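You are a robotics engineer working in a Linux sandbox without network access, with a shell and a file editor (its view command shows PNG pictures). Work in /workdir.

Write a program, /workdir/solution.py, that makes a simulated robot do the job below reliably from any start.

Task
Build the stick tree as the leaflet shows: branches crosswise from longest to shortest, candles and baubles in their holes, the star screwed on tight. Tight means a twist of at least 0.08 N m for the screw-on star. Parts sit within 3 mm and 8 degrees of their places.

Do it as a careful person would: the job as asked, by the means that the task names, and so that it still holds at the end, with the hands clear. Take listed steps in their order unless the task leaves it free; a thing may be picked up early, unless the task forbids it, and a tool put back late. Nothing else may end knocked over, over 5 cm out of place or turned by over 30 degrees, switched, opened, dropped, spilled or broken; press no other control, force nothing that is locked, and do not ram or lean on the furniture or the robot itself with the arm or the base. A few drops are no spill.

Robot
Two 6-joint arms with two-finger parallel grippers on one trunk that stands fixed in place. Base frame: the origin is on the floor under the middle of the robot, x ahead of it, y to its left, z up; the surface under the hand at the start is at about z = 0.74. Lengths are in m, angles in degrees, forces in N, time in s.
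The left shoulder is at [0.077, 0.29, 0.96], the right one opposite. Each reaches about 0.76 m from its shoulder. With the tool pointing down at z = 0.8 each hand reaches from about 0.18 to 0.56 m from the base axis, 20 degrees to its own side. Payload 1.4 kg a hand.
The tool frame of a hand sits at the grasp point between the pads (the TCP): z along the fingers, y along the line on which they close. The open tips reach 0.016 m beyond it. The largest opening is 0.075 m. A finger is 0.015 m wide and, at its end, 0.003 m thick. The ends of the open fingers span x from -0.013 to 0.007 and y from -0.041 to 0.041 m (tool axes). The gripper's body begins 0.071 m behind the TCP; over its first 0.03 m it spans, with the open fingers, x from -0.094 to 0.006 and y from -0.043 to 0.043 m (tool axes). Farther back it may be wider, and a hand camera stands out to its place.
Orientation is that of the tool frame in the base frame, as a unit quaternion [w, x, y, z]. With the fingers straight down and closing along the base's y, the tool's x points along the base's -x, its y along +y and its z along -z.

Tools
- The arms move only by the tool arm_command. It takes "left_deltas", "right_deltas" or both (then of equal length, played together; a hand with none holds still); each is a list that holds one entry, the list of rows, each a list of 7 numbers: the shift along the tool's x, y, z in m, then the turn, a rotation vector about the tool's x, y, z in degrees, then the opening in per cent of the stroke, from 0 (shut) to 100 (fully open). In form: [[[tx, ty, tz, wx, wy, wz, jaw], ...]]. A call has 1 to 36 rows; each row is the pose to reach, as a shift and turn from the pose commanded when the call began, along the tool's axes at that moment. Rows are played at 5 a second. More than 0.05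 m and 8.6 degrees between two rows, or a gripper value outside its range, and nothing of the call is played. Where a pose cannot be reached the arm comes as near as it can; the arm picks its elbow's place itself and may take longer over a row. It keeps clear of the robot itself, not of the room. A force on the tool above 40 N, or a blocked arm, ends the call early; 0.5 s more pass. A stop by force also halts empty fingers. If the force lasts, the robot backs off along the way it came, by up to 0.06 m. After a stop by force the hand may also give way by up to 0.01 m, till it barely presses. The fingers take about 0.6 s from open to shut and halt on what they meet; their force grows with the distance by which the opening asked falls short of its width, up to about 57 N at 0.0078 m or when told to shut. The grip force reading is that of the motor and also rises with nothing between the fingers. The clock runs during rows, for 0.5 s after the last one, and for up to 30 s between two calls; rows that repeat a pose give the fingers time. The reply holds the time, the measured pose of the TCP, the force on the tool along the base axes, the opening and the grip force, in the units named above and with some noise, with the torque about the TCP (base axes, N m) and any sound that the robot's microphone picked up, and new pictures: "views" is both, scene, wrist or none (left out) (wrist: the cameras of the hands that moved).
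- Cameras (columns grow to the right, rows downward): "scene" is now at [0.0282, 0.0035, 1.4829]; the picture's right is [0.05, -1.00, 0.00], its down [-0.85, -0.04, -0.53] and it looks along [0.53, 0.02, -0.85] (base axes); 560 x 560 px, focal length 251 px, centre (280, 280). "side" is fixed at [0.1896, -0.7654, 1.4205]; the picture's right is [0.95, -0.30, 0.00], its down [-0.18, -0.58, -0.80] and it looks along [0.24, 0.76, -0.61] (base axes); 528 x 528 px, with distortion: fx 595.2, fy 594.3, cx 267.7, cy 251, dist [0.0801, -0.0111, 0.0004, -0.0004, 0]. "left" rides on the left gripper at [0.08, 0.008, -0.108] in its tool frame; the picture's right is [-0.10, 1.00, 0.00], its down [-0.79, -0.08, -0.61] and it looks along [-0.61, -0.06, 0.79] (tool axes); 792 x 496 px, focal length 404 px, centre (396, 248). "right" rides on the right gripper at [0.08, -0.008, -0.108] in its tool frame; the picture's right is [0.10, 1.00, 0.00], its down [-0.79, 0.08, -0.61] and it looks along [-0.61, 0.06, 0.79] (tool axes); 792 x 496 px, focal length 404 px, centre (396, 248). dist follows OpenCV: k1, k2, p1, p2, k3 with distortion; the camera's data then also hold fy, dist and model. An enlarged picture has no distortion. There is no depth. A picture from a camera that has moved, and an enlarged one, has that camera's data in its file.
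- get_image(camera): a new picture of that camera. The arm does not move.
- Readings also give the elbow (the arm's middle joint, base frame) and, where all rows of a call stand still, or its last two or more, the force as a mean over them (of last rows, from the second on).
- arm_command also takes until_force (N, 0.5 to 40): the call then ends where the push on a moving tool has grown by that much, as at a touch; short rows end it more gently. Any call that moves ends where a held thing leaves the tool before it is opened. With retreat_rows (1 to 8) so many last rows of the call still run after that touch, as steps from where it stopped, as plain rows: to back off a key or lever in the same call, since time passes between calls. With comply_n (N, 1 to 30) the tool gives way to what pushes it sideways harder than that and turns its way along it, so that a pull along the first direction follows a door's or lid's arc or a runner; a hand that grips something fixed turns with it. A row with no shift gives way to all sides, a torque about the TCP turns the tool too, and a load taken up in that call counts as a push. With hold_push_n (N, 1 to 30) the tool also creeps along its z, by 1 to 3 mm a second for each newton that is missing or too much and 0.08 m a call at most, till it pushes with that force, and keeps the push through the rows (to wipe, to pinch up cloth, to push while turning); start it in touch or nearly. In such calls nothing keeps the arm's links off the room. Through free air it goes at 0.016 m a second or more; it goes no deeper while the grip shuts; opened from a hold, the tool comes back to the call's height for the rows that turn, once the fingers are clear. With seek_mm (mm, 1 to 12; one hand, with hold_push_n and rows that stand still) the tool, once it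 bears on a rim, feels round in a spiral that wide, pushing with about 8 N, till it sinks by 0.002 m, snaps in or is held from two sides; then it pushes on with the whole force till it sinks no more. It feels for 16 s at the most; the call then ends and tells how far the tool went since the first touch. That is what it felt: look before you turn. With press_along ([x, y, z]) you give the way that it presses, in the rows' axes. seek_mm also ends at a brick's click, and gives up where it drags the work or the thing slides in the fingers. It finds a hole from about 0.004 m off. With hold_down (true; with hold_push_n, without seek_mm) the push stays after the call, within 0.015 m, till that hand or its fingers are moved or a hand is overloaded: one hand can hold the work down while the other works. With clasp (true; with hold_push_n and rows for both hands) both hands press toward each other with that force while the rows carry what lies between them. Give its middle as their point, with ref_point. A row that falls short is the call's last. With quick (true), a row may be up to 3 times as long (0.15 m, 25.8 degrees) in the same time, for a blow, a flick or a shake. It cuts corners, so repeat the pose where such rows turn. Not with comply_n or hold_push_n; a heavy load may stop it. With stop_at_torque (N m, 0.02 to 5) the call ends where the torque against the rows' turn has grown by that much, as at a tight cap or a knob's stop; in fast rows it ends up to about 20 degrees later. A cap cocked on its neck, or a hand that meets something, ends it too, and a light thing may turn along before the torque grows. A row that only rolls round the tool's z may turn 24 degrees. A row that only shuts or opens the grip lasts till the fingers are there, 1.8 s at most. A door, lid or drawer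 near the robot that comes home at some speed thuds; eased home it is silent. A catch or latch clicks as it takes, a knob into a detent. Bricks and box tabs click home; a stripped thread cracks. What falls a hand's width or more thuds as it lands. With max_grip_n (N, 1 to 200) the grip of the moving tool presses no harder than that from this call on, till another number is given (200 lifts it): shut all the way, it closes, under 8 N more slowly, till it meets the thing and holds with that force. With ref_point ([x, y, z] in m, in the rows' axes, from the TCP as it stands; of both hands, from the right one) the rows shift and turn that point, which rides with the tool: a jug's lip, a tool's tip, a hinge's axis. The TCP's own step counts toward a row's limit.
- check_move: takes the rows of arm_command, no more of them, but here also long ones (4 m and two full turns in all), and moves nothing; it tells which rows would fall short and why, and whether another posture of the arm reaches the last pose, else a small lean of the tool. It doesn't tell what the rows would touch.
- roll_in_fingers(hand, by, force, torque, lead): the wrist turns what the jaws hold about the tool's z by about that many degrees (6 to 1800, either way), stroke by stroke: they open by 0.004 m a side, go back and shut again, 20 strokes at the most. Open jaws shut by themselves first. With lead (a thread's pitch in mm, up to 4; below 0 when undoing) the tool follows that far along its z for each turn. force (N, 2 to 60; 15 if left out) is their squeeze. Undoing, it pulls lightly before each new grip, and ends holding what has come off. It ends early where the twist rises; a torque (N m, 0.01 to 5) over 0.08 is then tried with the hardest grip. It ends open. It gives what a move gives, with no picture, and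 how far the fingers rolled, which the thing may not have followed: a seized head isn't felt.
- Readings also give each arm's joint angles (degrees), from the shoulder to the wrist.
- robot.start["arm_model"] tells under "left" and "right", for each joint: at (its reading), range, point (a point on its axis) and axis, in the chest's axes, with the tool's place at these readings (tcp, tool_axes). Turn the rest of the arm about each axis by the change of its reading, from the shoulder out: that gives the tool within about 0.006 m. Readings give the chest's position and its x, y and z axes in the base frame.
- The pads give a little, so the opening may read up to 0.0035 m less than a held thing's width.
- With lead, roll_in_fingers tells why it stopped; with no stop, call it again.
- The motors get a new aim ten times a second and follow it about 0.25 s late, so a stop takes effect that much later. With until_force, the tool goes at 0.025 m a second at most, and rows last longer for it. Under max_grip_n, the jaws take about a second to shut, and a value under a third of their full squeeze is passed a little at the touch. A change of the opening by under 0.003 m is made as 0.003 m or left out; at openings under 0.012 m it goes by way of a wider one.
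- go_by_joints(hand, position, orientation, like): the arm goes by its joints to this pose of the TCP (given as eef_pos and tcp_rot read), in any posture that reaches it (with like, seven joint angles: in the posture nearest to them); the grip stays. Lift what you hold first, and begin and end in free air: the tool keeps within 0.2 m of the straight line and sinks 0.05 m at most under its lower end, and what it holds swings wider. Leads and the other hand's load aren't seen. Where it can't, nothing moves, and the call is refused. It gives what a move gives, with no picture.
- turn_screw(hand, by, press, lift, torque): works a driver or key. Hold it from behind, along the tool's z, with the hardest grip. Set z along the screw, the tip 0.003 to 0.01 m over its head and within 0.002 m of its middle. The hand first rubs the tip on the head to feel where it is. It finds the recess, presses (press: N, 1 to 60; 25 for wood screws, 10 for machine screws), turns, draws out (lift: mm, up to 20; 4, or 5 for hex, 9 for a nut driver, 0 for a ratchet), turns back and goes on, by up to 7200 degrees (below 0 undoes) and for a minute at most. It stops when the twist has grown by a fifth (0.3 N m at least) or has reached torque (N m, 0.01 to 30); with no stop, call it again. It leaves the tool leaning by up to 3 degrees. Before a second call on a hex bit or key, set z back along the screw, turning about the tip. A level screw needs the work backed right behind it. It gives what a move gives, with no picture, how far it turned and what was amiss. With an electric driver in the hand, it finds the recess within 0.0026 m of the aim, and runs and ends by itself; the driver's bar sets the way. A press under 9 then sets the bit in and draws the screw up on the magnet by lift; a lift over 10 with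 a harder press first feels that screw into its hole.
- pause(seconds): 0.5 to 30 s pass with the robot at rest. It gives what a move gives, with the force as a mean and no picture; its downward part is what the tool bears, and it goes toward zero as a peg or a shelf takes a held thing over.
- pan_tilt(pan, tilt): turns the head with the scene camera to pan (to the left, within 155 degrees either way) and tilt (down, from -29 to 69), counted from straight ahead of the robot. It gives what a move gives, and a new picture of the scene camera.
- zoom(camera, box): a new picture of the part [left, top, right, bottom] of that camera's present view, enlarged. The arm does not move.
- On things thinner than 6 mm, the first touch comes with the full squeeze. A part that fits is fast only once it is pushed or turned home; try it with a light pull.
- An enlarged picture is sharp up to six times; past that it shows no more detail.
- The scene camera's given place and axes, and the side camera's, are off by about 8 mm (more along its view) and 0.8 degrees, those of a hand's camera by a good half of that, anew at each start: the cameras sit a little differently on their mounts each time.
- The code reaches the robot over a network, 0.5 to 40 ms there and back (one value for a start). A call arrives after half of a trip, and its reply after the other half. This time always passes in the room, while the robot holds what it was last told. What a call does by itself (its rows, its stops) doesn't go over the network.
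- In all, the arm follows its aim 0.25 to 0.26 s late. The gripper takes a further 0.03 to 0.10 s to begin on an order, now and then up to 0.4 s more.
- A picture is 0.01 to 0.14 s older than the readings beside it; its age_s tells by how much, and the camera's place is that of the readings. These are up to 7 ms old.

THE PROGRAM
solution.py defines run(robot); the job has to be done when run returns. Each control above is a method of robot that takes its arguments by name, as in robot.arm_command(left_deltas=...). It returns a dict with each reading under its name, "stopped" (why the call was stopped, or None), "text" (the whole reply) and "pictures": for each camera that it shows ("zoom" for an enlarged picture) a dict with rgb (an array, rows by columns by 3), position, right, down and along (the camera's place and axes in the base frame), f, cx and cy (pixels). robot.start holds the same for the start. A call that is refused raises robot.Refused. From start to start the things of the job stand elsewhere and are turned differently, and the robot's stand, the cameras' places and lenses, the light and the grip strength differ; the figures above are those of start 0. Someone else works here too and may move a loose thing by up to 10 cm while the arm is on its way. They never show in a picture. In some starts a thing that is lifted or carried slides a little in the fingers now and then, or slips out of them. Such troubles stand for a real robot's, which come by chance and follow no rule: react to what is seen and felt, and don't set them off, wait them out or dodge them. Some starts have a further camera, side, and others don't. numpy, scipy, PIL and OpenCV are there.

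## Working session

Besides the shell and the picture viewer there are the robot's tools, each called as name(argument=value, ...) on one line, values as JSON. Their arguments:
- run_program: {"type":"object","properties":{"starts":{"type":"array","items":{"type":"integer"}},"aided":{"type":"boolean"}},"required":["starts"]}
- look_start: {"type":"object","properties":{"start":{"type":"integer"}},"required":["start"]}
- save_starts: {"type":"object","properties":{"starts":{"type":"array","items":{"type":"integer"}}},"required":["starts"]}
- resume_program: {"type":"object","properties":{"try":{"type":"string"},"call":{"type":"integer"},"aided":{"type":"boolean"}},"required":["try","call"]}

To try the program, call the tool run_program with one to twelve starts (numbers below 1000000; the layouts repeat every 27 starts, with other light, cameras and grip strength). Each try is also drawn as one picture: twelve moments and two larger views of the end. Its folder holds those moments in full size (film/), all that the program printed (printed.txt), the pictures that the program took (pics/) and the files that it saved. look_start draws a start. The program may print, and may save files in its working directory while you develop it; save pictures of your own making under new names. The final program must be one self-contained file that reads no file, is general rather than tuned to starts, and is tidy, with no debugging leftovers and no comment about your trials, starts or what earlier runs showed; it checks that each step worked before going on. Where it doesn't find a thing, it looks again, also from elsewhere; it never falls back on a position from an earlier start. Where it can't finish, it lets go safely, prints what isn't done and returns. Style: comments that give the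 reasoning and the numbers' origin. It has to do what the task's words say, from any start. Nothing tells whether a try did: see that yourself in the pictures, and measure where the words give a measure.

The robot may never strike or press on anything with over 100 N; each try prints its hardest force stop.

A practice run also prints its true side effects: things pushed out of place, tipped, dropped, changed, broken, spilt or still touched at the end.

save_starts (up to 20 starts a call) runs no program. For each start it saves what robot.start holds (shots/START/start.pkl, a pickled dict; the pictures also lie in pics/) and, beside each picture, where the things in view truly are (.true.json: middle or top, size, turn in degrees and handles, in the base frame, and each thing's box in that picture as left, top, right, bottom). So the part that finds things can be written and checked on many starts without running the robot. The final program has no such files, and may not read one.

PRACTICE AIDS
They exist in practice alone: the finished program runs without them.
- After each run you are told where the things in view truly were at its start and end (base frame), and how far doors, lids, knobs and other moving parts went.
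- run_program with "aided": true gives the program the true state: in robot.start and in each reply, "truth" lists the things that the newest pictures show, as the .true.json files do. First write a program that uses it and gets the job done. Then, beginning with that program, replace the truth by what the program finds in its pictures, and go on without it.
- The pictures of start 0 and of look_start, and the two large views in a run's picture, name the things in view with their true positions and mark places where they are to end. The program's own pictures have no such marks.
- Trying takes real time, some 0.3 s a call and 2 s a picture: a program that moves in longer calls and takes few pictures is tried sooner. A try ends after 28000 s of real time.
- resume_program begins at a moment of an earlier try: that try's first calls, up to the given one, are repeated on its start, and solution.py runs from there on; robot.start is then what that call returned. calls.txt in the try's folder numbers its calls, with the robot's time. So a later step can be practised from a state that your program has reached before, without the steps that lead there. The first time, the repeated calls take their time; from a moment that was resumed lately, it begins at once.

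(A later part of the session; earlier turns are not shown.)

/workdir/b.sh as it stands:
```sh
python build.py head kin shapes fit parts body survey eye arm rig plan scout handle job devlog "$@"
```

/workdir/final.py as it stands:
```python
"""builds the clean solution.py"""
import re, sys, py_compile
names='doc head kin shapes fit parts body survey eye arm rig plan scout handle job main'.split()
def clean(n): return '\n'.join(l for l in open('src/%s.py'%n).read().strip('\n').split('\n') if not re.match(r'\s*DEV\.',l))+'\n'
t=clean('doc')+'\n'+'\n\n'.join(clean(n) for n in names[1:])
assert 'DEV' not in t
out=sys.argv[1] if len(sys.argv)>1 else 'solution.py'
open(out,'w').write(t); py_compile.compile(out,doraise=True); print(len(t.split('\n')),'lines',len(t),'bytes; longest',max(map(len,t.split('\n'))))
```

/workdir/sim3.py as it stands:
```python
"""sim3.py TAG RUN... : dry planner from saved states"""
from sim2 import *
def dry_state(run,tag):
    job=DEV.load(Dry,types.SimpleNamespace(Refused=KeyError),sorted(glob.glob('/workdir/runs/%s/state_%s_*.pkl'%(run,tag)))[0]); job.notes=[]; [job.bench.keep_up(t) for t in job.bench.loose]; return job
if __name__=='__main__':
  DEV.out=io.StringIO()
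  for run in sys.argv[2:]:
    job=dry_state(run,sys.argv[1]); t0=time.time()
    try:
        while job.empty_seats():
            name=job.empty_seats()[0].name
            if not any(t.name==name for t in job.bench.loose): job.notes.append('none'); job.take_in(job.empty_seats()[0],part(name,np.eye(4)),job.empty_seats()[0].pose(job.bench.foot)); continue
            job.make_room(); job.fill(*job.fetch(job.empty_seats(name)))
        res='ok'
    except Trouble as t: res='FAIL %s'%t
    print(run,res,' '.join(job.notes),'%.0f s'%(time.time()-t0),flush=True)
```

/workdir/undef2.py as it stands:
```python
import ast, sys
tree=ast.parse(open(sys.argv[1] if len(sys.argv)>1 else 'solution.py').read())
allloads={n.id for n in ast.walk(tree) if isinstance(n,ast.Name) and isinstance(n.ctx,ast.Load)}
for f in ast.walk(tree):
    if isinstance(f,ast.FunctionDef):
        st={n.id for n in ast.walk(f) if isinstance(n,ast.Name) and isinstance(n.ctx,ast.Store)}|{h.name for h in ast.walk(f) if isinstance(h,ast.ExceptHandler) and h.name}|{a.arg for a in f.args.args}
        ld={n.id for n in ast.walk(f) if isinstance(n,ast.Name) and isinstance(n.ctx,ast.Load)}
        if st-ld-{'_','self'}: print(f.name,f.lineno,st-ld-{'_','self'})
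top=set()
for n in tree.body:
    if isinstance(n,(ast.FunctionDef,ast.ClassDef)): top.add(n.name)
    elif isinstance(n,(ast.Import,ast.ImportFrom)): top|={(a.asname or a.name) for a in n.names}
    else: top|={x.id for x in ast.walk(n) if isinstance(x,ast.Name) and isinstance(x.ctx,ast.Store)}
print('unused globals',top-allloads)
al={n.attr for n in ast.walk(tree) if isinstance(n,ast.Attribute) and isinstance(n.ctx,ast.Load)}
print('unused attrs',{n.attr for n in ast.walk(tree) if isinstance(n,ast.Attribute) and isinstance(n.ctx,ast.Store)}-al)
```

```bash
cd /workdir && export OMP_NUM_THREADS=1; sh b.sh xa; timeout 550 python sim3.py awake 037_start50 037_start212 2>&1 | cut -c1-400; python final.py; python undef2.py; python undef.py; wc -l solution.py; grep -n "DEV\|truth\|open(" solution.py | head; awk 'length>140' solution.py | wc -l
```

```text
037_start50 ok mv:b3 mv:baubleR mv:b7 mv:b8 mv:bauble mv:star 66 s
037_start212 ok mv:b3 mv:baubleR mv:bauble mv:b7 mv:b8 mv:star 60 s
2970 lines 160935 bytes; longest 148
unused globals {'run'}
unused attrs {'margin'}
unused local rate in fit
unused local points in fit
unused local most in undecided
unused local yaw in branch_guesses
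unused local lengths in branch_guesses
unused local rolls in branch_guesses
unused local p in guesses
unused local fingers in fit_mount
unused local guess in promise
unused local view in find_camera
unused local things in solids
unused local carried in watch
unused local best in plan_shift
unused local names in outlook
unused local goal in plan_move
unused local move in plan_move
unused local tool in fill
unused local doubt in twists
unused globals ['branch_shape', 'palm_beads', 'run']
unused methods []
2969 solution.py
11
```

run_program(starts=[117,118,119,120,121,122,123,124,125,126,127,131])

```text
start 117: the program ran to its end; ended at 2033 s after 1145 calls; force stops 0; side effects: none; picture: runs/038_start117/film.png
truly, at the start (base frame, m): square trunk rod middle [0.574, 0.025, 0.855], turned -90.0 degrees; tree branch middle [0.427, 0.317, 0.759], turned 87.0 degrees; tree branch middle [0.515, -0.27, 0.759], turned 94.0 degrees; tree branch middle [0.389, -0.312, 0.759], turned -90.0 degrees; tree branch middle [0.509, 0.212, 0.759], turned -90.0 degrees; tree branch middle [0.303, 0.277, 0.759], turned 84.0 degrees; tree branch middle [0.449, -0.312, 0.759], turned -90.0 degrees; tree branch middle [0.306, -0.32, 0.759], turned -161.0 degrees; tree branch middle [0.308, 0.03, 0.759], turned 59.0 degrees; wooden candle middle [0.572, 0.115, 0.783], turned -90.0 degrees; wooden candle middle [0.572, -0.215, 0.783], turned -90.0 degrees; wooden candle middle [0.572, 0.17, 0.783], turned -90.0 degrees; wooden candle middle [0.572, -0.27, 0.783], turned -90.0 degrees; wooden bauble middle [0.536, -0.091, 0.764], turned 45.0 degrees; wooden bauble middle [0.65, -0.388, 0.748], turned -104.0 degrees; wooden bauble middle [0.381, 0.255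, 0.764], turned -115.0 degrees
truly, at the end (base frame, m): square trunk rod middle [0.449, -0.05, 0.875], turned -91.0 degrees; tree branch middle [0.449, -0.05, 0.819], turned -91.0 degrees; tree branch middle [0.449, -0.05, 0.839], turned -1.0 degrees; tree branch middle [0.449, -0.05, 0.859], turned -92.0 degrees; tree branch middle [0.449, -0.049, 0.879], turned -2.0 degrees; tree branch middle [0.45, -0.05, 0.899], turned 89.0 degrees; tree branch middle [0.45, -0.05, 0.919], turned 179.0 degrees; tree branch middle [0.45, -0.05, 0.939], turned 89.0 degrees; tree branch middle [0.45, -0.05, 0.959], turned -1.0 degrees; wooden candle middle [0.447, -0.164, 0.848], turned -1.0 degrees; wooden candle middle [0.348, -0.048, 0.868], turned -106.0 degrees; wooden candle middle [0.451, 0.064, 0.848], turned -165.0 degrees; wooden candle middle [0.55, -0.051, 0.868], turned 6.0 degrees; wooden bauble middle [0.451, 0.015, 0.911], turned -100.0 degrees; wooden bauble middle [0.449, -0.114, 0.911], turned -78.0 degrees; wooden bauble middle [0.501, -0.05, 0.931], turned -138.0 degrees
Trouble: the branch 7 sits badly in the fingers.
Trouble: the bauble sits badly in the fingers.
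Trouble: the bauble has slid in the fingers.
The tree is built, and the star is tight.

start 118: the program ran to its end; ended at 1815 s after 989 calls; force stops 0; side effects: none; picture: runs/038_start118/film.png
truly, at the start (base frame, m): square trunk rod middle [0.524, 0.125, 0.855], turned -90.0 degrees; tree branch middle [0.399, 0.312, 0.759], turned -90.0 degrees; tree branch middle [0.459, -0.212, 0.759], turned -90.0 degrees; tree branch middle [0.339, -0.212, 0.759], turned -90.0 degrees; tree branch middle [0.463, 0.229, 0.759], turned 88.0 degrees; tree branch middle [0.246, 0.218, 0.759], turned -59.0 degrees; tree branch middle [0.22, -0.203, 0.755], turned 90.0 degrees; tree branch middle [0.215, -0.049, 0.756], turned -76.0 degrees; tree branch middle [0.339, 0.312, 0.759], turned -90.0 degrees; wooden candle middle [0.522, 0.215, 0.783], turned -90.0 degrees; wooden candle middle [0.522, -0.115, 0.783], turned -90.0 degrees; wooden candle middle [0.522, 0.27, 0.783], turned -90.0 degrees; wooden candle middle [0.522, -0.17, 0.783], turned -90.0 degrees; wooden bauble middle [0.539, 0.079, 0.764], turned 60.0 degrees; wooden bauble middle [0.398, -0.209, 0.764], turned -13.0 degrees; wooden bauble middle [0.271, 0.388, 0.764], turned -62.0 degrees
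truly, at the end (base frame, m): square trunk rod middle [0.399, 0.051, 0.875], turned -94.0 degrees; tree branch middle [0.399, 0.051, 0.819], turned 89.0 degrees; tree branch middle [0.399, 0.051, 0.839], turned 178.0 degrees; tree branch middle [0.399, 0.051, 0.859], turned -92.0 degrees; tree branch middle [0.399, 0.051, 0.879], turned 178.0 degrees; tree branch middle [0.399, 0.051, 0.899], turned -92.0 degrees; tree branch middle [0.399, 0.051, 0.919], turned 177.0 degrees; tree branch middle [0.399, 0.051, 0.939], turned -93.0 degrees; tree branch middle [0.399, 0.051, 0.959], turned 177.0 degrees; wooden candle middle [0.501, 0.048, 0.868], turned -166.0 degrees; wooden candle middle [0.402, 0.165, 0.848], turned 179.0 degrees; wooden candle middle [0.298, 0.054, 0.868], turned -94.0 degrees; wooden candle middle [0.396, -0.063, 0.848], turned -16.0 degrees; wooden bauble middle [0.396, -0.013, 0.911], turned -175.0 degrees; wooden bauble middle [0.348, 0.054, 0.931], turned -28.0 degrees; wooden bauble middle [0.402, 0.115, 0.911], turned 122.0 degrees
Trouble: an arm fell short.
The tree is built, and the star is tight.

start 119: the program ran to its end; ended at 796 s after 316 calls; force stops 0; side effects: none; picture: runs/038_start119/film.png
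truly, at the start (base frame, m): square trunk rod middle [0.524, 0.025, 0.855], turned -90.0 degrees; tree branch middle [0.399, 0.212, 0.759], turned -90.0 degrees; tree branch middle [0.489, -0.147, 0.759], turned -6.0 degrees; tree branch middle [0.253, -0.111, 0.759], turned 87.0 degrees; tree branch middle [0.459, 0.212, 0.759], turned -90.0 degrees; tree branch middle [0.324, 0.232, 0.759], turned -64.0 degrees; tree branch middle [0.355, -0.35, 0.759], turned 73.0 degrees; tree branch middle [0.224, -0.348, 0.758], turned 53.0 degrees; tree branch middle [0.255, 0.086, 0.759], turned 150.0 degrees; wooden candle middle [0.522, 0.115, 0.783], turned -90.0 degrees; wooden candle middle [0.522, -0.215, 0.783], turned -90.0 degrees; wooden candle middle [0.522, 0.17, 0.783], turned -90.0 degrees; wooden candle middle [0.522, -0.27, 0.783], turned -90.0 degrees; wooden bauble middle [0.447, 0.347, 0.764], turned -16.0 degrees; wooden bauble middle [0.546, -0.345, 0.764], turned -70.0 degrees; wooden bauble middle [0.509, 0.362, 0.755], turned 81.0 degrees
truly, at the end (base frame, m): square trunk rod middle [0.524, 0.025, 0.855], turned -90.0 degrees; tree branch middle [0.399, 0.212, 0.759], turned -90.0 degrees; tree branch middle [0.489, -0.147, 0.759], turned -6.0 degrees; tree branch middle [0.253, -0.111, 0.759], turned 87.0 degrees; tree branch middle [0.459, 0.212, 0.759], turned -90.0 degrees; tree branch middle [0.324, 0.232, 0.759], turned -64.0 degrees; tree branch middle [0.355, -0.35, 0.759], turned 73.0 degrees; tree branch middle [0.224, -0.348, 0.758], turned 53.0 degrees; tree branch middle [0.255, 0.086, 0.759], turned 150.0 degrees; wooden candle middle [0.522, 0.115, 0.783], turned -90.0 degrees; wooden candle middle [0.522, -0.215, 0.783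], turned -90.0 degrees; wooden candle middle [0.522, 0.17, 0.783], turned -90.0 degrees; wooden candle middle [0.522, -0.27, 0.783], turned -90.0 degrees; wooden bauble middle [0.447, 0.347, 0.764], turned -16.0 degrees; wooden bauble middle [0.546, -0.345, 0.764], turned -70.0 degrees; wooden bauble middle [0.509, 0.362, 0.755], turned 81.0 degrees
Trouble: there is no way to take the rod.
Trouble: there is no way to take the rod.
Trouble: there is no way to take the rod.
Trouble: the rod is not to be seen.
Trouble: the rod is not to be seen.
Trouble: the rod is not to be seen.
Trouble: the rod is not to be seen.
Trouble: the rod is not to be seen.
Trouble: the rod is not to be seen.
Stopped, because the rod is not to be seen. Not done: rod in its place, branch 1 in its place, branch 2 in its place, branch 3 in its place, branch 4 in its place, branch 5 in its place, branch 6 in its place, branch 7 in its place, branch 8 in its place, candle in its place, candle in its place, candle in its place, candle in its place, bauble in its place, bauble in its place, bauble in its place, bauble in its place, star in its place, star screwed tight, last check.

start 120: the program ran to its end; ended at 1297 s after 706 calls; force stops 0; side effects: none; picture: runs/038_start120/film.png
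truly, at the start (base frame, m): square trunk rod middle [0.574, 0.075, 0.855], turned -90.0 degrees; tree branch middle [0.314, 0.001, 0.759], turned 77.0 degrees; tree branch middle [0.509, -0.262, 0.759], turned -90.0 degrees; tree branch middle [0.389, -0.262, 0.759], turned -90.0 degrees; tree branch middle [0.474, 0.391, 0.759], turned 74.0 degrees; tree branch middle [0.33, 0.223, 0.759], turned -118.0 degrees; tree branch middle [0.282, -0.309, 0.759], turned 59.0 degrees; tree branch middle [0.304, -0.188, 0.759], turned -159.0 degrees; tree branch middle [0.546, 0.409, 0.757], turned -80.0 degrees; wooden candle middle [0.572, 0.165, 0.783], turned -90.0 degrees; wooden candle middle [0.572, -0.165, 0.783], turned -90.0 degrees; wooden candle middle [0.572, 0.22, 0.783], turned -90.0 degrees; wooden candle middle [0.572, -0.22, 0.783], turned -90.0 degrees; wooden bauble middle [0.363, 0.382, 0.764], turned -115.0 degrees; wooden bauble middle [0.445, -0.115, 0.764], turned 173.0 degrees; wooden bauble middle [0.532, 0.029, 0.764], turned 146.0 degrees
truly, at the end (base frame, m): square trunk rod middle [0.447, 0.001, 0.875], turned -90.0 degrees; tree branch middle [0.448, 0.0, 0.819], turned 90.0 degrees; tree branch middle [0.448, 0.0, 0.839], turned 180.0 degrees; tree branch middle [0.447, 0.001, 0.859], turned -90.0 degrees; tree branch middle [0.447, 0.001, 0.879], turned 0.0 degrees; tree branch middle [0.446, 0.001, 0.899], turned -91.0 degrees; tree branch middle [0.446, 0.001, 0.919], turned -2.0 degrees; tree branch middle [0.446, 0.002, 0.939], turned 89.0 degrees; tree branch middle [0.446, 0.002, 0.959], turned 179.0 degrees; wooden candle middle [0.448, -0.114, 0.848], turned -77.0 degrees; wooden candle middle [0.346, 0.001, 0.868],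 turned -105.0 degrees; wooden candle middle [0.449, 0.114, 0.848], turned -167.0 degrees; wooden candle middle [0.549, 0.0, 0.868], turned -18.0 degrees; wooden bauble middle [0.395, 0.003, 0.931], turned -162.0 degrees; wooden bauble middle [0.446, -0.063, 0.911], turned -130.0 degrees; wooden bauble middle [0.573, -0.33, 0.766], turned 97.0 degrees
Trouble: the bauble is not where it was.
Trouble: the bauble is not where it was.
Trouble: the bauble lies otherwise than it seemed.
Trouble: the bauble is not where it was.
Trouble: the bauble lies otherwise than it seemed.
Trouble: the bauble is not where it was.
Trouble: the bauble is not where it was.
Trouble: the bauble lies otherwise than it seemed.
Trouble: the bauble is not where it was.
Trouble: the bauble lies otherwise than it seemed.
Stopped, because the bauble lies otherwise than it seemed. Not done: bauble in its place, bauble in its place, star in its place, star screwed tight, last check.

start 121: the program ran to its end; ended at 2670 s after 1362 calls; force stops 0; side effects: none; picture: runs/038_start121/film.png
truly, at the start (base frame, m): square trunk rod middle [0.524, 0.075, 0.855], turned -90.0 degrees; tree branch middle [0.359, 0.383, 0.759], turned -178.0 degrees; tree branch middle [0.454, -0.118, 0.759], turned 3.0 degrees; tree branch middle [0.339, -0.262, 0.759], turned -90.0 degrees; tree branch middle [0.459, 0.262, 0.759], turned -90.0 degrees; tree branch middle [0.278, 0.138, 0.759], turned -50.0 degrees; tree branch middle [0.399, -0.262, 0.759], turned -90.0 degrees; tree branch middle [0.284, -0.107, 0.759], turned 106.0 degrees; tree branch middle [0.27, -0.001, 0.759], turned 84.0 degrees; wooden candle middle [0.522, 0.165, 0.783], turned -90.0 degrees; wooden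 candle middle [0.522, -0.165, 0.783], turned -90.0 degrees; wooden candle middle [0.522, 0.22, 0.783], turned -90.0 degrees; wooden candle middle [0.522, -0.22, 0.783], turned -90.0 degrees; wooden bauble middle [0.352, 0.256, 0.764], turned 81.0 degrees; wooden bauble middle [0.5, -0.263, 0.764], turned 105.0 degrees; wooden bauble middle [0.396, 0.281, 0.764], turned 14.0 degrees
truly, at the end (base frame, m): square trunk rod middle [0.399, 0.004, 0.875], turned -96.0 degrees; tree branch middle [0.399, 0.004, 0.819], turned 87.0 degrees; tree branch middle [0.399, 0.004, 0.839], turned -4.0 degrees; tree branch middle [0.399, 0.004, 0.859], turned -94.0 degrees; tree branch middle [0.399, 0.004, 0.879], turned -4.0 degrees; tree branch middle [0.399, 0.005, 0.899], turned -95.0 degrees; tree branch middle [0.399, 0.005, 0.919], turned 175.0 degrees; tree branch middle [0.399, 0.005, 0.939], turned 85.0 degrees; tree branch middle [0.399, 0.005, 0.959], turned 175.0 degrees; wooden candle middle [0.405, 0.118, 0.848], turned -168.0 degrees; wooden candle middle [0.393, -0.109, 0.848], turned -23.0 degrees; wooden candle middle [0.5, -0.002, 0.868], turned -167.0 degrees; wooden candle middle [0.297, 0.011, 0.868], turned -102.0 degrees; wooden bauble middle [0.347, 0.009, 0.931], turned 116.0 degrees; wooden bauble middle [0.393, -0.06, 0.911], turned -167.0 degrees; wooden bauble middle [0.404, 0.068, 0.911], turned -75.0 degrees
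Trouble: the branch 1 stays out of reach.
Trouble: the branch 1 stays out of reach.
Trouble: the branch 1 stays out of reach.
The tree is built, and the star is tight.

start 122: the program ran to its end; ended at 1668 s after 935 calls; force stops 0; side effects: none; picture: runs/038_start122/film.png
truly, at the start (base frame, m): square trunk rod middle [0.574, 0.075, 0.855], turned -90.0 degrees; tree branch middle [0.449, 0.262, 0.759], turned -90.0 degrees; tree branch middle [0.509, -0.262, 0.759], turned -90.0 degrees; tree branch middle [0.389, -0.262, 0.759], turned -90.0 degrees; tree branch middle [0.512, 0.365, 0.759], turned -95.0 degrees; tree branch middle [0.313, 0.316, 0.759], turned 66.0 degrees; tree branch middle [0.449, -0.262, 0.759], turned -90.0 degrees; tree branch middle [0.301, -0.149, 0.759], turned 24.0 degrees; tree branch middle [0.284, 0.192, 0.759], turned 45.0 degrees; wooden candle middle [0.572, 0.165, 0.783], turned -90.0 degrees; wooden candle middle [0.572, -0.165, 0.783], turned -90.0 degrees; wooden candle middle [0.572, 0.22, 0.783], turned -90.0 degrees; wooden candle middle [0.572, -0.22, 0.783], turned -90.0 degrees; wooden bauble middle [0.536, 0.135, 0.764], turned -50.0 degrees; wooden bauble middle [0.325, -0.287, 0.764], turned -61.0 degrees; wooden bauble middle [0.579, 0.133, 0.764], turned 40.0 degrees
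truly, at the end (base frame, m): square trunk rod middle [0.45, 0.0, 0.875], turned -95.0 degrees; tree branch middle [0.45, 0.001, 0.819], turned -92.0 degrees; tree branch middle [0.45, 0.0, 0.839], turned 178.0 degrees; tree branch middle [0.45, 0.0, 0.859], turned -92.0 degrees; tree branch middle [0.45, 0.0, 0.879], turned 177.0 degrees; tree branch middle [0.45, 0.0, 0.899], turned -92.0 degrees; tree branch middle [0.45, 0.0, 0.919], turned 177.0 degrees; tree branch middle [0.45, 0.0, 0.939], turned 87.0 degrees; tree branch middle [0.45, 0.0, 0.959], turned -3.0 degrees; wooden candle middle [0.552, -0.003, 0.868], turned -169.0 degrees; wooden candle middle [0.454, 0.115, 0.848], turned -110.0 degrees; wooden candle middle [0.349, 0.005, 0.868], turned -75.0 degrees; wooden candle middle [0.446, -0.113, 0.848], turned -17.0 degrees; wooden bauble middle [0.453, 0.064, 0.911], turned -91.0 degrees; wooden bauble middle [0.399, 0.002, 0.931], turned 3.0 degrees; wooden bauble middle [0.448, -0.063, 0.911], turned 31.0 degrees
Trouble: the branch 3 is not where it was.
The tree is built, and the star is tight.

start 123: the program ran to its end; ended at 1596 s after 904 calls; force stops 0; side effects: none; picture: runs/038_start123/film.png
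truly, at the start (base frame, m): square trunk rod middle [0.574, 0.125, 0.855], turned -90.0 degrees; tree branch middle [0.449, 0.312, 0.759], turned -90.0 degrees; tree branch middle [0.45, -0.062, 0.759], turned 171.0 degrees; tree branch middle [0.389, -0.212, 0.759], turned -90.0 degrees; tree branch middle [0.509, 0.312, 0.759], turned -90.0 degrees; tree branch middle [0.356, 0.261, 0.759], turned -76.0 degrees; tree branch middle [0.449, -0.212, 0.759], turned -90.0 degrees; tree branch middle [0.306, -0.076, 0.759], turned 96.0 degrees; tree branch middle [0.294, 0.15, 0.759], turned -4.0 degrees; wooden candle middle [0.572, 0.215, 0.783], turned -90.0 degrees; wooden candle middle [0.572, -0.115, 0.783], turned -90.0 degrees; wooden candle middle [0.572, 0.27, 0.783], turned -90.0 degrees; wooden candle middle [0.572, -0.17, 0.783], turned -90.0 degrees; wooden bauble middle [0.374, 0.435, 0.764], turned 136.0 degrees; wooden bauble middle [0.507, -0.133, 0.764], turned -42.0 degrees; wooden bauble middle [0.548, 0.446, 0.764], turned -123.0 degrees
truly, at the end (base frame, m): square trunk rod middle [0.45, 0.049, 0.875], turned -94.0 degrees; tree branch middle [0.45, 0.049, 0.819], turned 89.0 degrees; tree branch middle [0.45, 0.049, 0.839], turned 179.0 degrees; tree branch middle [0.45, 0.049, 0.859], turned -92.0 degrees; tree branch middle [0.45, 0.049, 0.879], turned -2.0 degrees; tree branch middle [0.45, 0.049, 0.899], turned -92.0 degrees; tree branch middle [0.45, 0.049, 0.919], turned 178.0 degrees; tree branch middle [0.45, 0.049, 0.939], turned 88.0 degrees; tree branch middle [0.45, 0.049, 0.959], turned -2.0 degrees; wooden candle middle [0.348, 0.052, 0.868], turned -76.0 degrees; wooden candle middle [0.452, 0.164, 0.848], turned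 179.0 degrees; wooden candle middle [0.552, 0.047, 0.868], turned -178.0 degrees; wooden candle middle [0.448, -0.064, 0.848], turned -12.0 degrees; wooden bauble middle [0.453, 0.113, 0.911], turned -16.0 degrees; wooden bauble middle [0.502, 0.047, 0.931], turned 12.0 degrees; wooden bauble middle [0.399, 0.051, 0.931], turned -140.0 degrees
Trouble: the branch 1 slipped out of the fingers.
Trouble: a straight way is out of the left arm's reach.
The tree is built, and the star is tight.

start 124: the program ran to its end; ended at 1279 s after 746 calls; force stops 0; side effects: none; picture: runs/038_start124/film.png
truly, at the start (base frame, m): square trunk rod middle [0.574, 0.125, 0.855], turned -90.0 degrees; tree branch middle [0.449, 0.312, 0.759], turned -90.0 degrees; tree branch middle [0.509, -0.212, 0.759], turned -90.0 degrees; tree branch middle [0.389, -0.212, 0.759], turned -90.0 degrees; tree branch middle [0.509, 0.312, 0.759], turned -90.0 degrees; tree branch middle [0.382, 0.297, 0.759], turned -99.0 degrees; tree branch middle [0.449, -0.212, 0.759], turned -90.0 degrees; tree branch middle [0.26, -0.12, 0.75], turned -90.0 degrees; tree branch middle [0.286, 0.174, 0.759], turned 127.0 degrees; wooden candle middle [0.572, 0.215, 0.783], turned -90.0 degrees; wooden candle middle [0.572, -0.115, 0.783], turned -90.0 degrees; wooden candle middle [0.572, 0.27, 0.783], turned -90.0 degrees; wooden candle middle [0.572, -0.17, 0.783], turned -90.0 degrees; wooden bauble middle [0.361, 0.14, 0.764], turned 105.0 degrees; wooden bauble middle [0.556, -0.262, 0.766], turned -123.0 degrees; wooden bauble middle [0.537, 0.17, 0.764], turned -117.0 degrees
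truly, at the end (base frame, m): square trunk rod middle [0.448, 0.049, 0.875], turned -90.0 degrees; tree branch middle [0.449, 0.05, 0.819], turned 90.0 degrees; tree branch middle [0.448, 0.05, 0.839], turned -180.0 degrees; tree branch middle [0.448, 0.05, 0.859], turned -90.0 degrees; tree branch middle [0.448, 0.049, 0.879], turned 0.0 degrees; tree branch middle [0.447, 0.05, 0.899], turned 90.0 degrees; tree branch middle [0.447, 0.049, 0.919], turned 179.0 degrees; tree branch middle [0.447, 0.049, 0.939], turned -91.0 degrees; tree branch middle [0.446, 0.049, 0.959], turned 180.0 degrees; wooden candle middle [0.347, 0.05, 0.868], turned -76.0 degrees; wooden candle middle [0.449, 0.163, 0.848], turned -179.0 degrees; wooden candle middle [0.55, 0.05, 0.868], turned -171.0 degrees; wooden candle middle [0.449, -0.065, 0.848], turned -15.0 degrees; wooden bauble middle [0.396, 0.05, 0.931], turned 136.0 degrees; wooden bauble middle [0.524, -0.263, 0.763], turned -58.0 degrees; wooden bauble middle [0.499, 0.048, 0.931], turned -137.0 degrees
Trouble: the bauble has slid in the fingers.
Trouble: the bauble has slid in the fingers.
Trouble: there is no way to take the bauble.
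Trouble: there is no way to take the bauble.
Trouble: there is no way to take the bauble.
Trouble: there is no way to take the bauble.
Trouble: there is no way to take the bauble.
Trouble: there is no way to take the bauble.
Trouble: there is no way to take the bauble.
Trouble: there is no way to take the bauble.
Trouble: there is no way to take the bauble.
Stopped, because there is no way to take the bauble. Not done: bauble in its place, star in its place, star screwed tight, last check.

start 125: the program ran to its end; ended at 732 s after 277 calls; force stops 0; side effects: none; picture: runs/038_start125/film.png
truly, at the start (base frame, m): square trunk rod middle [0.574, 0.025, 0.855], turned -90.0 degrees; tree branch middle [0.449, 0.212, 0.759], turned -90.0 degrees; tree branch middle [0.509, -0.312, 0.759], turned -90.0 degrees; tree branch middle [0.317, -0.298, 0.759], turned 128.0 degrees; tree branch middle [0.507, 0.188, 0.759], turned 82.0 degrees; tree branch middle [0.342, 0.016, 0.759], turned 105.0 degrees; tree branch middle [0.449, -0.312, 0.759], turned -90.0 degrees; tree branch middle [0.307, -0.15, 0.759], turned -41.0 degrees; tree branch middle [0.271, 0.239, 0.757], turned 123.0 degrees; wooden candle middle [0.572, 0.115, 0.783], turned -90.0 degrees; wooden candle middle [0.572, -0.215, 0.783], turned -90.0 degrees; wooden candle middle [0.572, 0.17, 0.783], turned -90.0 degrees; wooden candle middle [0.572, -0.27, 0.783], turned -90.0 degrees; wooden bauble middle [0.405, 0.272, 0.764], turned -144.0 degrees; wooden bauble middle [0.539, -0.139, 0.764], turned 13.0 degrees; wooden bauble middle [0.354, 0.144, 0.764], turned 144.0 degrees
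truly, at the end (base frame, m): square trunk rod middle [0.574, 0.025, 0.855], turned -90.0 degrees; tree branch middle [0.449, 0.212, 0.759], turned -90.0 degrees; tree branch middle [0.509, -0.312, 0.759], turned -90.0 degrees; tree branch middle [0.317, -0.298, 0.759], turned 128.0 degrees; tree branch middle [0.507, 0.188, 0.759], turned 82.0 degrees; tree branch middle [0.342, 0.016, 0.759], turned 105.0 degrees; tree branch middle [0.449, -0.312, 0.759], turned -90.0 degrees; tree branch middle [0.307, -0.15, 0.759], turned -41.0 degrees; tree branch middle [0.271, 0.239, 0.757], turned 123.0 degrees; wooden candle middle [0.572, 0.115, 0.783], turned -90.0 degrees; wooden candle middle [0.573, -0.215, 0.783], turned -75.0 degrees; wooden candle middle [0.572, 0.17, 0.783], turned -90.0 degrees; wooden candle middle [0.571, -0.27, 0.783], turned -91.0 degrees; wooden bauble middle [0.405, 0.272, 0.764], turned -144.0 degrees; wooden bauble middle [0.539, -0.139, 0.764], turned 13.0 degrees; wooden bauble middle [0.354, 0.144, 0.764], turned 144.0 degrees
Trouble: there is no way to take the rod.
Trouble: there is no way to take the rod.
Trouble: there is no way to take the rod.
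Trouble: the rod is not to be seen.
Trouble: there is no way to take the rod.
Trouble: the rod is not to be seen.
Trouble: the rod is not to be seen.
Trouble: the rod is not to be seen.
Trouble: the rod is not to be seen.
Stopped, because the rod is not to be seen. Not done: rod in its place, branch 1 in its place, branch 2 in its place, branch 3 in its place, branch 4 in its place, branch 5 in its place, branch 6 in its place, branch 7 in its place, branch 8 in its place, candle in its place, candle in its place, candle in its place, candle in its place, bauble in its place, bauble in its place, bauble in its place, bauble in its place, star in its place, star screwed tight, last check.

start 126: the program ran to its end; ended at 1702 s after 959 calls; force stops 0; side effects: none; picture: runs/038_start126/film.png
truly, at the start (base frame, m): square trunk rod middle [0.624, 0.025, 0.855], turned -90.0 degrees; tree branch middle [0.499, 0.212, 0.759], turned -90.0 degrees; tree branch middle [0.559, -0.312, 0.759], turned -90.0 degrees; tree branch middle [0.439, -0.312, 0.759], turned -90.0 degrees; tree branch middle [0.559, 0.212, 0.759], turned -90.0 degrees; tree branch middle [0.36, 0.05, 0.759], turned 131.0 degrees; tree branch middle [0.331, -0.172, 0.759], turned 123.0 degrees; tree branch middle [0.346, -0.295, 0.759], turned 7.0 degrees; tree branch middle [0.388, 0.176, 0.759], turned -57.0 degrees; wooden candle middle [0.622, 0.115, 0.783], turned -90.0 degrees; wooden candle middle [0.622, -0.215, 0.783], turned -90.0 degrees; wooden candle middle [0.622, 0.17, 0.783], turned -90.0 degrees; wooden candle middle [0.622, -0.27, 0.783], turned -90.0 degrees; wooden bauble middle [0.45, 0.085, 0.764], turned -122.0 degrees; wooden bauble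 middle [0.611, -0.18, 0.764], turned 83.0 degrees; wooden bauble middle [0.418, 0.322, 0.764], turned 50.0 degrees
truly, at the end (base frame, m): square trunk rod middle [0.498, -0.048, 0.875], turned -95.0 degrees; tree branch middle [0.498, -0.049, 0.819], turned -92.0 degrees; tree branch middle [0.498, -0.049, 0.839], turned -1.0 degrees; tree branch middle [0.498, -0.049, 0.859], turned 89.0 degrees; tree branch middle [0.498, -0.048, 0.879], turned -2.0 degrees; tree branch middle [0.498, -0.048, 0.899], turned 88.0 degrees; tree branch middle [0.498, -0.048, 0.919], turned 178.0 degrees; tree branch middle [0.498, -0.048, 0.939], turned -93.0 degrees; tree branch middle [0.498, -0.048, 0.959], turned -3.0 degrees; wooden candle middle [0.495, -0.163, 0.848], turned -83.0 degrees; wooden candle middle [0.6, -0.051, 0.868], turned -17.0 degrees; wooden candle middle [0.502, 0.065, 0.848], turned -166.0 degrees; wooden candle middle [0.397, -0.047, 0.868], turned -84.0 degrees; wooden bauble middle [0.447, -0.046, 0.931], turned -112.0 degrees; wooden bauble middle [0.496, -0.112, 0.911], turned 121.0 degrees; wooden bauble middle [0.501, 0.016, 0.911], turned -25.0 degrees
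Trouble: the star is not where it was.
The tree is built, and the star is tight.

start 127: the program ran to its end; ended at 1764 s after 966 calls; force stops 0; side effects: none; picture: runs/038_start127/film.png
truly, at the start (base frame, m): square trunk rod middle [0.624, 0.075, 0.855], turned -90.0 degrees; tree branch middle [0.499, 0.262, 0.759], turned -90.0 degrees; tree branch middle [0.559, -0.262, 0.759], turned -90.0 degrees; tree branch middle [0.32, -0.199, 0.756], turned 93.0 degrees; tree branch middle [0.559, 0.262, 0.759], turned -90.0 degrees; tree branch middle [0.314, 0.208, 0.756], turned -101.0 degrees; tree branch middle [0.457, -0.286, 0.759], turned -97.0 degrees; tree branch middle [0.379, -0.262, 0.759], turned -90.0 degrees; tree branch middle [0.401, 0.33, 0.759], turned 31.0 degrees; wooden candle middle [0.622, 0.165, 0.783], turned -90.0 degrees; wooden candle middle [0.622, -0.165, 0.783], turned -90.0 degrees; wooden candle middle [0.622, 0.22, 0.783], turned -90.0 degrees; wooden candle middle [0.622, -0.22, 0.783], turned -90.0 degrees; wooden bauble middle [0.617, 0.03, 0.764], turned 42.0 degrees; wooden bauble middle [0.52, -0.105, 0.764], turned 101.0 degrees; wooden bauble middle [0.395, 0.255, 0.764], turned -69.0 degrees
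truly, at the end (base frame, m): square trunk rod middle [0.5, 0.0, 0.875], turned -94.0 degrees; tree branch middle [0.5, 0.001, 0.819], turned -92.0 degrees; tree branch middle [0.5, 0.0, 0.839], turned 178.0 degrees; tree branch middle [0.5, 0.0, 0.859], turned 87.0 degrees; tree branch middle [0.5, 0.0, 0.879], turned -3.0 degrees; tree branch middle [0.5, 0.0, 0.899], turned -92.0 degrees; tree branch middle [0.5, 0.0, 0.919], turned 178.0 degrees; tree branch middle [0.5, 0.0, 0.939], turned -92.0 degrees; tree branch middle [0.5, 0.0, 0.959], turned -2.0 degrees; wooden candle middle [0.503, 0.114, 0.848], turned -170.0 degrees; wooden candle middle [0.496, -0.114, 0.848], turned -18.0 degrees; wooden candle middle [0.601, -0.003, 0.868], turned -158.0 degrees; wooden candle middle [0.398, 0.004, 0.868], turned -104.0 degrees; wooden bauble middle [0.497, -0.063, 0.911], turned 78.0 degrees; wooden bauble middle [0.502, 0.065, 0.911], turned -17.0 degrees; wooden bauble middle [0.551, -0.002, 0.931], turned -73.0 degrees
The tree is built, and the star is tight.

start 131: the program ran to its end; ended at 2115 s after 1142 calls; force stops 0; side effects: none; picture: runs/038_start131/film.png
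truly, at the start (base frame, m): square trunk rod middle [0.474, 0.125, 0.855], turned -90.0 degrees; tree branch middle [0.349, 0.312, 0.759], turned -90.0 degrees; tree branch middle [0.409, -0.212, 0.759], turned -90.0 degrees; tree branch middle [0.24, 0.026, 0.759], turned -91.0 degrees; tree branch middle [0.409, 0.312, 0.759], turned -90.0 degrees; tree branch middle [0.236, 0.24, 0.759], turned -1.0 degrees; tree branch middle [0.349, -0.212, 0.759], turned -90.0 degrees; tree branch middle [0.214, -0.244, 0.759], turned 95.0 degrees; tree branch middle [0.272, 0.374, 0.759], turned -154.0 degrees; wooden candle middle [0.472, 0.215, 0.783], turned -90.0 degrees; wooden candle middle [0.472, -0.115, 0.783], turned -90.0 degrees; wooden candle middle [0.472, 0.27, 0.783], turned -90.0 degrees; wooden candle middle [0.472, -0.17, 0.783], turned -90.0 degrees; wooden bauble middle [0.36, 0.156, 0.764], turned -77.0 degrees; wooden bauble middle [0.174, -0.148, 0.755], turned -135.0 degrees; wooden bauble middle [0.438, 0.43, 0.764], turned -167.0 degrees
truly, at the end (base frame, m): square trunk rod middle [0.349, 0.052, 0.875], turned -94.0 degrees; tree branch middle [0.349, 0.052, 0.819], turned -91.0 degrees; tree branch middle [0.349, 0.052, 0.839], turned -1.0 degrees; tree branch middle [0.349, 0.052, 0.859], turned -92.0 degrees; tree branch middle [0.349, 0.052, 0.879], turned 178.0 degrees; tree branch middle [0.349, 0.052, 0.899], turned 88.0 degrees; tree branch middle [0.349, 0.052, 0.919], turned 178.0 degrees; tree branch middle [0.349, 0.052, 0.939], turned -92.0 degrees; tree branch middle [0.349, 0.052, 0.959], turned 178.0 degrees; wooden candle middle [0.35, 0.165, 0.848], turned -167.0 degrees; wooden candle middle [0.247, 0.054, 0.868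], turned -115.0 degrees; wooden candle middle [0.45, 0.049, 0.868], turned -103.0 degrees; wooden candle middle [0.347, -0.062, 0.848], turned -19.0 degrees; wooden bauble middle [0.347, -0.012, 0.911], turned -28.0 degrees; wooden bauble middle [0.351, 0.116, 0.911], turned -176.0 degrees; wooden bauble middle [0.401, 0.05, 0.931], turned 73.0 degrees
Trouble: the bauble sits badly in the fingers.
The tree is built, and the star is tight.
```

```bash
cd /workdir; cp solution.py v_038.py; ls runs/038_start119/pics | head -60 | tr '\n' ' '; sed -n 1,12p runs/038_start119/calls.txt | cut -c1-200; cat rp.py | head -40; cat src/devlog.py
```

```text
000_left.json 000_left.png 000_right.json 000_right.png 000_scene.json 000_scene.png 000_side.json 000_side.png 003_left.json 003_left.png 007_right.json 007_right.png 008_scene.json 008_scene.png 009_zoom.json 009_zoom.png 010_zoom.json 010_zoom.png 011_zoom.json 011_zoom.png 012_zoom.json 012_zoom.png 013_zoom.json 013_zoom.png 014_zoom.json 014_zoom.png 015_zoom.json 015_zoom.png 016_zoom.json 016_zoom.png 019_right.json 019_right.png 021_right.json 021_right.png 024_right.json 024_right.png 026_right.json 026_right.png 029_right.json 029_right.png 031_right.json 031_right.png 034_right.json 034_right.png 036_right.json 036_right.png 039_zoom.json 039_zoom.png 040_zoom.json 040_zoom.png 041_zoom.json 041_zoom.png 042_zoom.json 042_zoom.png 045_right.json 045_right.png 049_right.json 049_right.png 053_right.json 053_right.png 1 0.8 s go_by_joints
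2 1.9 s arm_command
3 1.9 s get_image
4 3.0 s go_by_joints
5 5.3 s arm_command
6 5.3 s get_image
7 6.7 s pan_tilt
8 6.7 s zoom
9 6.7 s zoom
10 6.7 s zoom
11 6.8 s zoom
12 6.8 s zoom
"""replay helpers: a fake robot that answers picture calls from a log"""
from dv import *
import types
load_src('head','kin','shapes','fit','parts','body','survey','eye','arm','rig','plan','scout','handle','job','devlog',g=globals())
DEV.out=sys.stdout
def P(p): return dict(p,rgb=p['rgb'])
def zooms(L,n):
    Z=[]
    for e in [x for x in L if x[0]<=n and x[1]!='note'][::-1]:
        if e[1]=='zoom': Z.insert(0,P(e[3]['pictures']['zoom']))
        elif Z: break
    return stitched(Z)
def state(run,tag):
    return DEV.load(Job,None,sorted(glob.glob('/workdir/runs/%s*/state_%s_*.pkl'%(run,tag)))[0])
import pickle as _pk, time as _tm
class _Log:
    """Development only: keeps every call and reply."""
    def __init__(s, robot):
        s._r = robot; s.start = robot.start; s.Refused = robot.Refused; s.n = 0; s.t0 = _tm.time(); s.most = 150 * 60
        s.part = 0; s.f = open('log00.pkl', 'wb'); s._w('start', {}, robot.start)
    def _w(s, name, kw, r, wall=0):
        r = dict(r); P = {}
        for c, p in (r.get('pictures') or {}).items():
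            p = dict(p); p['jpg'] = cv2.imencode('.jpg', p.pop('rgb'), [cv2.IMWRITE_JPEG_QUALITY, 95, cv2.IMWRITE_JPEG_SAMPLING_FACTOR, cv2.IMWRITE_JPEG_SAMPLING_FACTOR_444])[1].tobytes(); P[c] = p
        r['pictures'] = P; r['wall'] = wall; r['cpu'] = _tm.process_time()
        _pk.dump((s.n, name, kw, r), s.f); s.f.flush()
        if s.f.tell() > 30e6: s.f.close(); s.part += 1; s.f = open('log%02d.pkl' % s.part, 'wb')
    def note(s, tag, **kw):
        _pk.dump((s.n, 'note', dict(kw, tag=tag), {}), s.f); s.f.flush()
    def __getattr__(s, name):
        fn = getattr(s._r, name)
        def call(**kw):
            if _tm.time() - s.t0 > s.most: raise TimeoutError('dev limit')
            t = _tm.time(); r = fn(**kw); s.n += 1; s._w(name, kw, r, _tm.time() - t); return r
        return call
np.set_printoptions(precision=4, suppress=True, linewidth=170)
class _Dev:
    log = None; k = 0; out = None
    def say(s, *a):
        if s.out is None: s.out = open('dev.txt', 'w')
        print('[%d]' % (s.log.n if s.log else 0), *a, file=s.out, flush=True)
    def look(s, rig, views, traces):
        rec = []
        for v in views:
            pts = []
            for t in traces:
                if t.view is v and t.n:
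                    uv = v.project(apply(t.thing.T, t.local))[0]; pts.append(np.column_stack([uv, (t.trust > 0.2) & (abs(t.misfit()[0]) < 1.5)]).astype(np.float32))
            rec.append((v.camera.name, np.vstack(pts) if pts else np.zeros((0, 3)), v.camera.T.copy()))
        things = {id(t.thing): t.thing for t in traces if t.n}
        if s.log: s.log.note('look', views=rec, things=[(t.name, t.T.copy(), t.seen, t.score) for t in things.values()])
    def save(s, job, tag):
        def th(t): return None if t is None else (t.name, t.T, t.doubt, {k: v for k, v in t.__dict__.items() if k not in ('shape', 'carrier')})
        A = {h: {k: (th(v) if k == 'held' else v) for k, v in a.__dict__.items()} for h, a in job.arms.items()}
        st = dict(arms=A, frame=job.bench.frame, card=job.bench.room[2].T, foot=th(job.bench.foot), loose=[th(t) for t in job.bench.loose], built=[th(t) for t in job.bench.built], head=th(job.head), lens=job.head_lens, extra=dict(tight=job.tight), seats=[None if x.thing is None else job.bench.built.index(x.thing) for x in job.seats])
        _pk.dump(st, open('state_%s_%d.pkl' % (tag, s.log.n + s.base), 'wb')); s.say('saved', tag, s.log.n + s.base)
    base = 0
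    def load(s, cls, robot, path):
        st = _pk.load(open(path, 'rb')); job = cls.__new__(cls); job.robot = robot; job.rng = np.random.default_rng(2); s.base = int(path.split('_')[-1][:-4])
        def th(x):
            if x is None: return None
            t = Thing(SHAPES.get(x[0]), x[1]); t.__dict__.update(x[3]); t.votes = t.votes if isinstance(t.votes, dict) else {}; return t
        job.arms = {}
        for h, d in st['arms'].items():
            a = Arm.__new__(Arm); a.__dict__.update(d); a.held = th(d['held']); job.arms[h] = a
            if len(a.model) == 30:
                m = MODEL_MEAN * 0; m[:18] = a.model[:18]; m[FRAME] = a.model[18:24]; m[MOUNT] = a.model[24:]; a.model = m; a.doubt = MODEL_DOUBT * 0.003; a.adopt()
        job.bench = Bench(st['frame']); job.bench.room.append(leaflet_card(st.get('card', st['frame'] @ pose(None, (0.2, 0.2, -0.009))))); job.bench.foot = th(st['foot']); job.bench.loose = [th(t) for t in st['loose']]; job.bench.built = [th(t) for t in st['built']]
        job.bench.room[1].T = blend(*(a.base for a in job.arms.values()), 0.5)
        job.head = th(st['head']); job.head_lens = st['lens']; job.seats = leaflet(); job.safe = {}; job.tight = st["extra"].get("tight", False)
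        for x, i in zip(job.seats, st.get('seats', range(len(job.bench.built)))): x.thing = None if i is None else job.bench.built[i]
        return job
DEV = _Dev()
```

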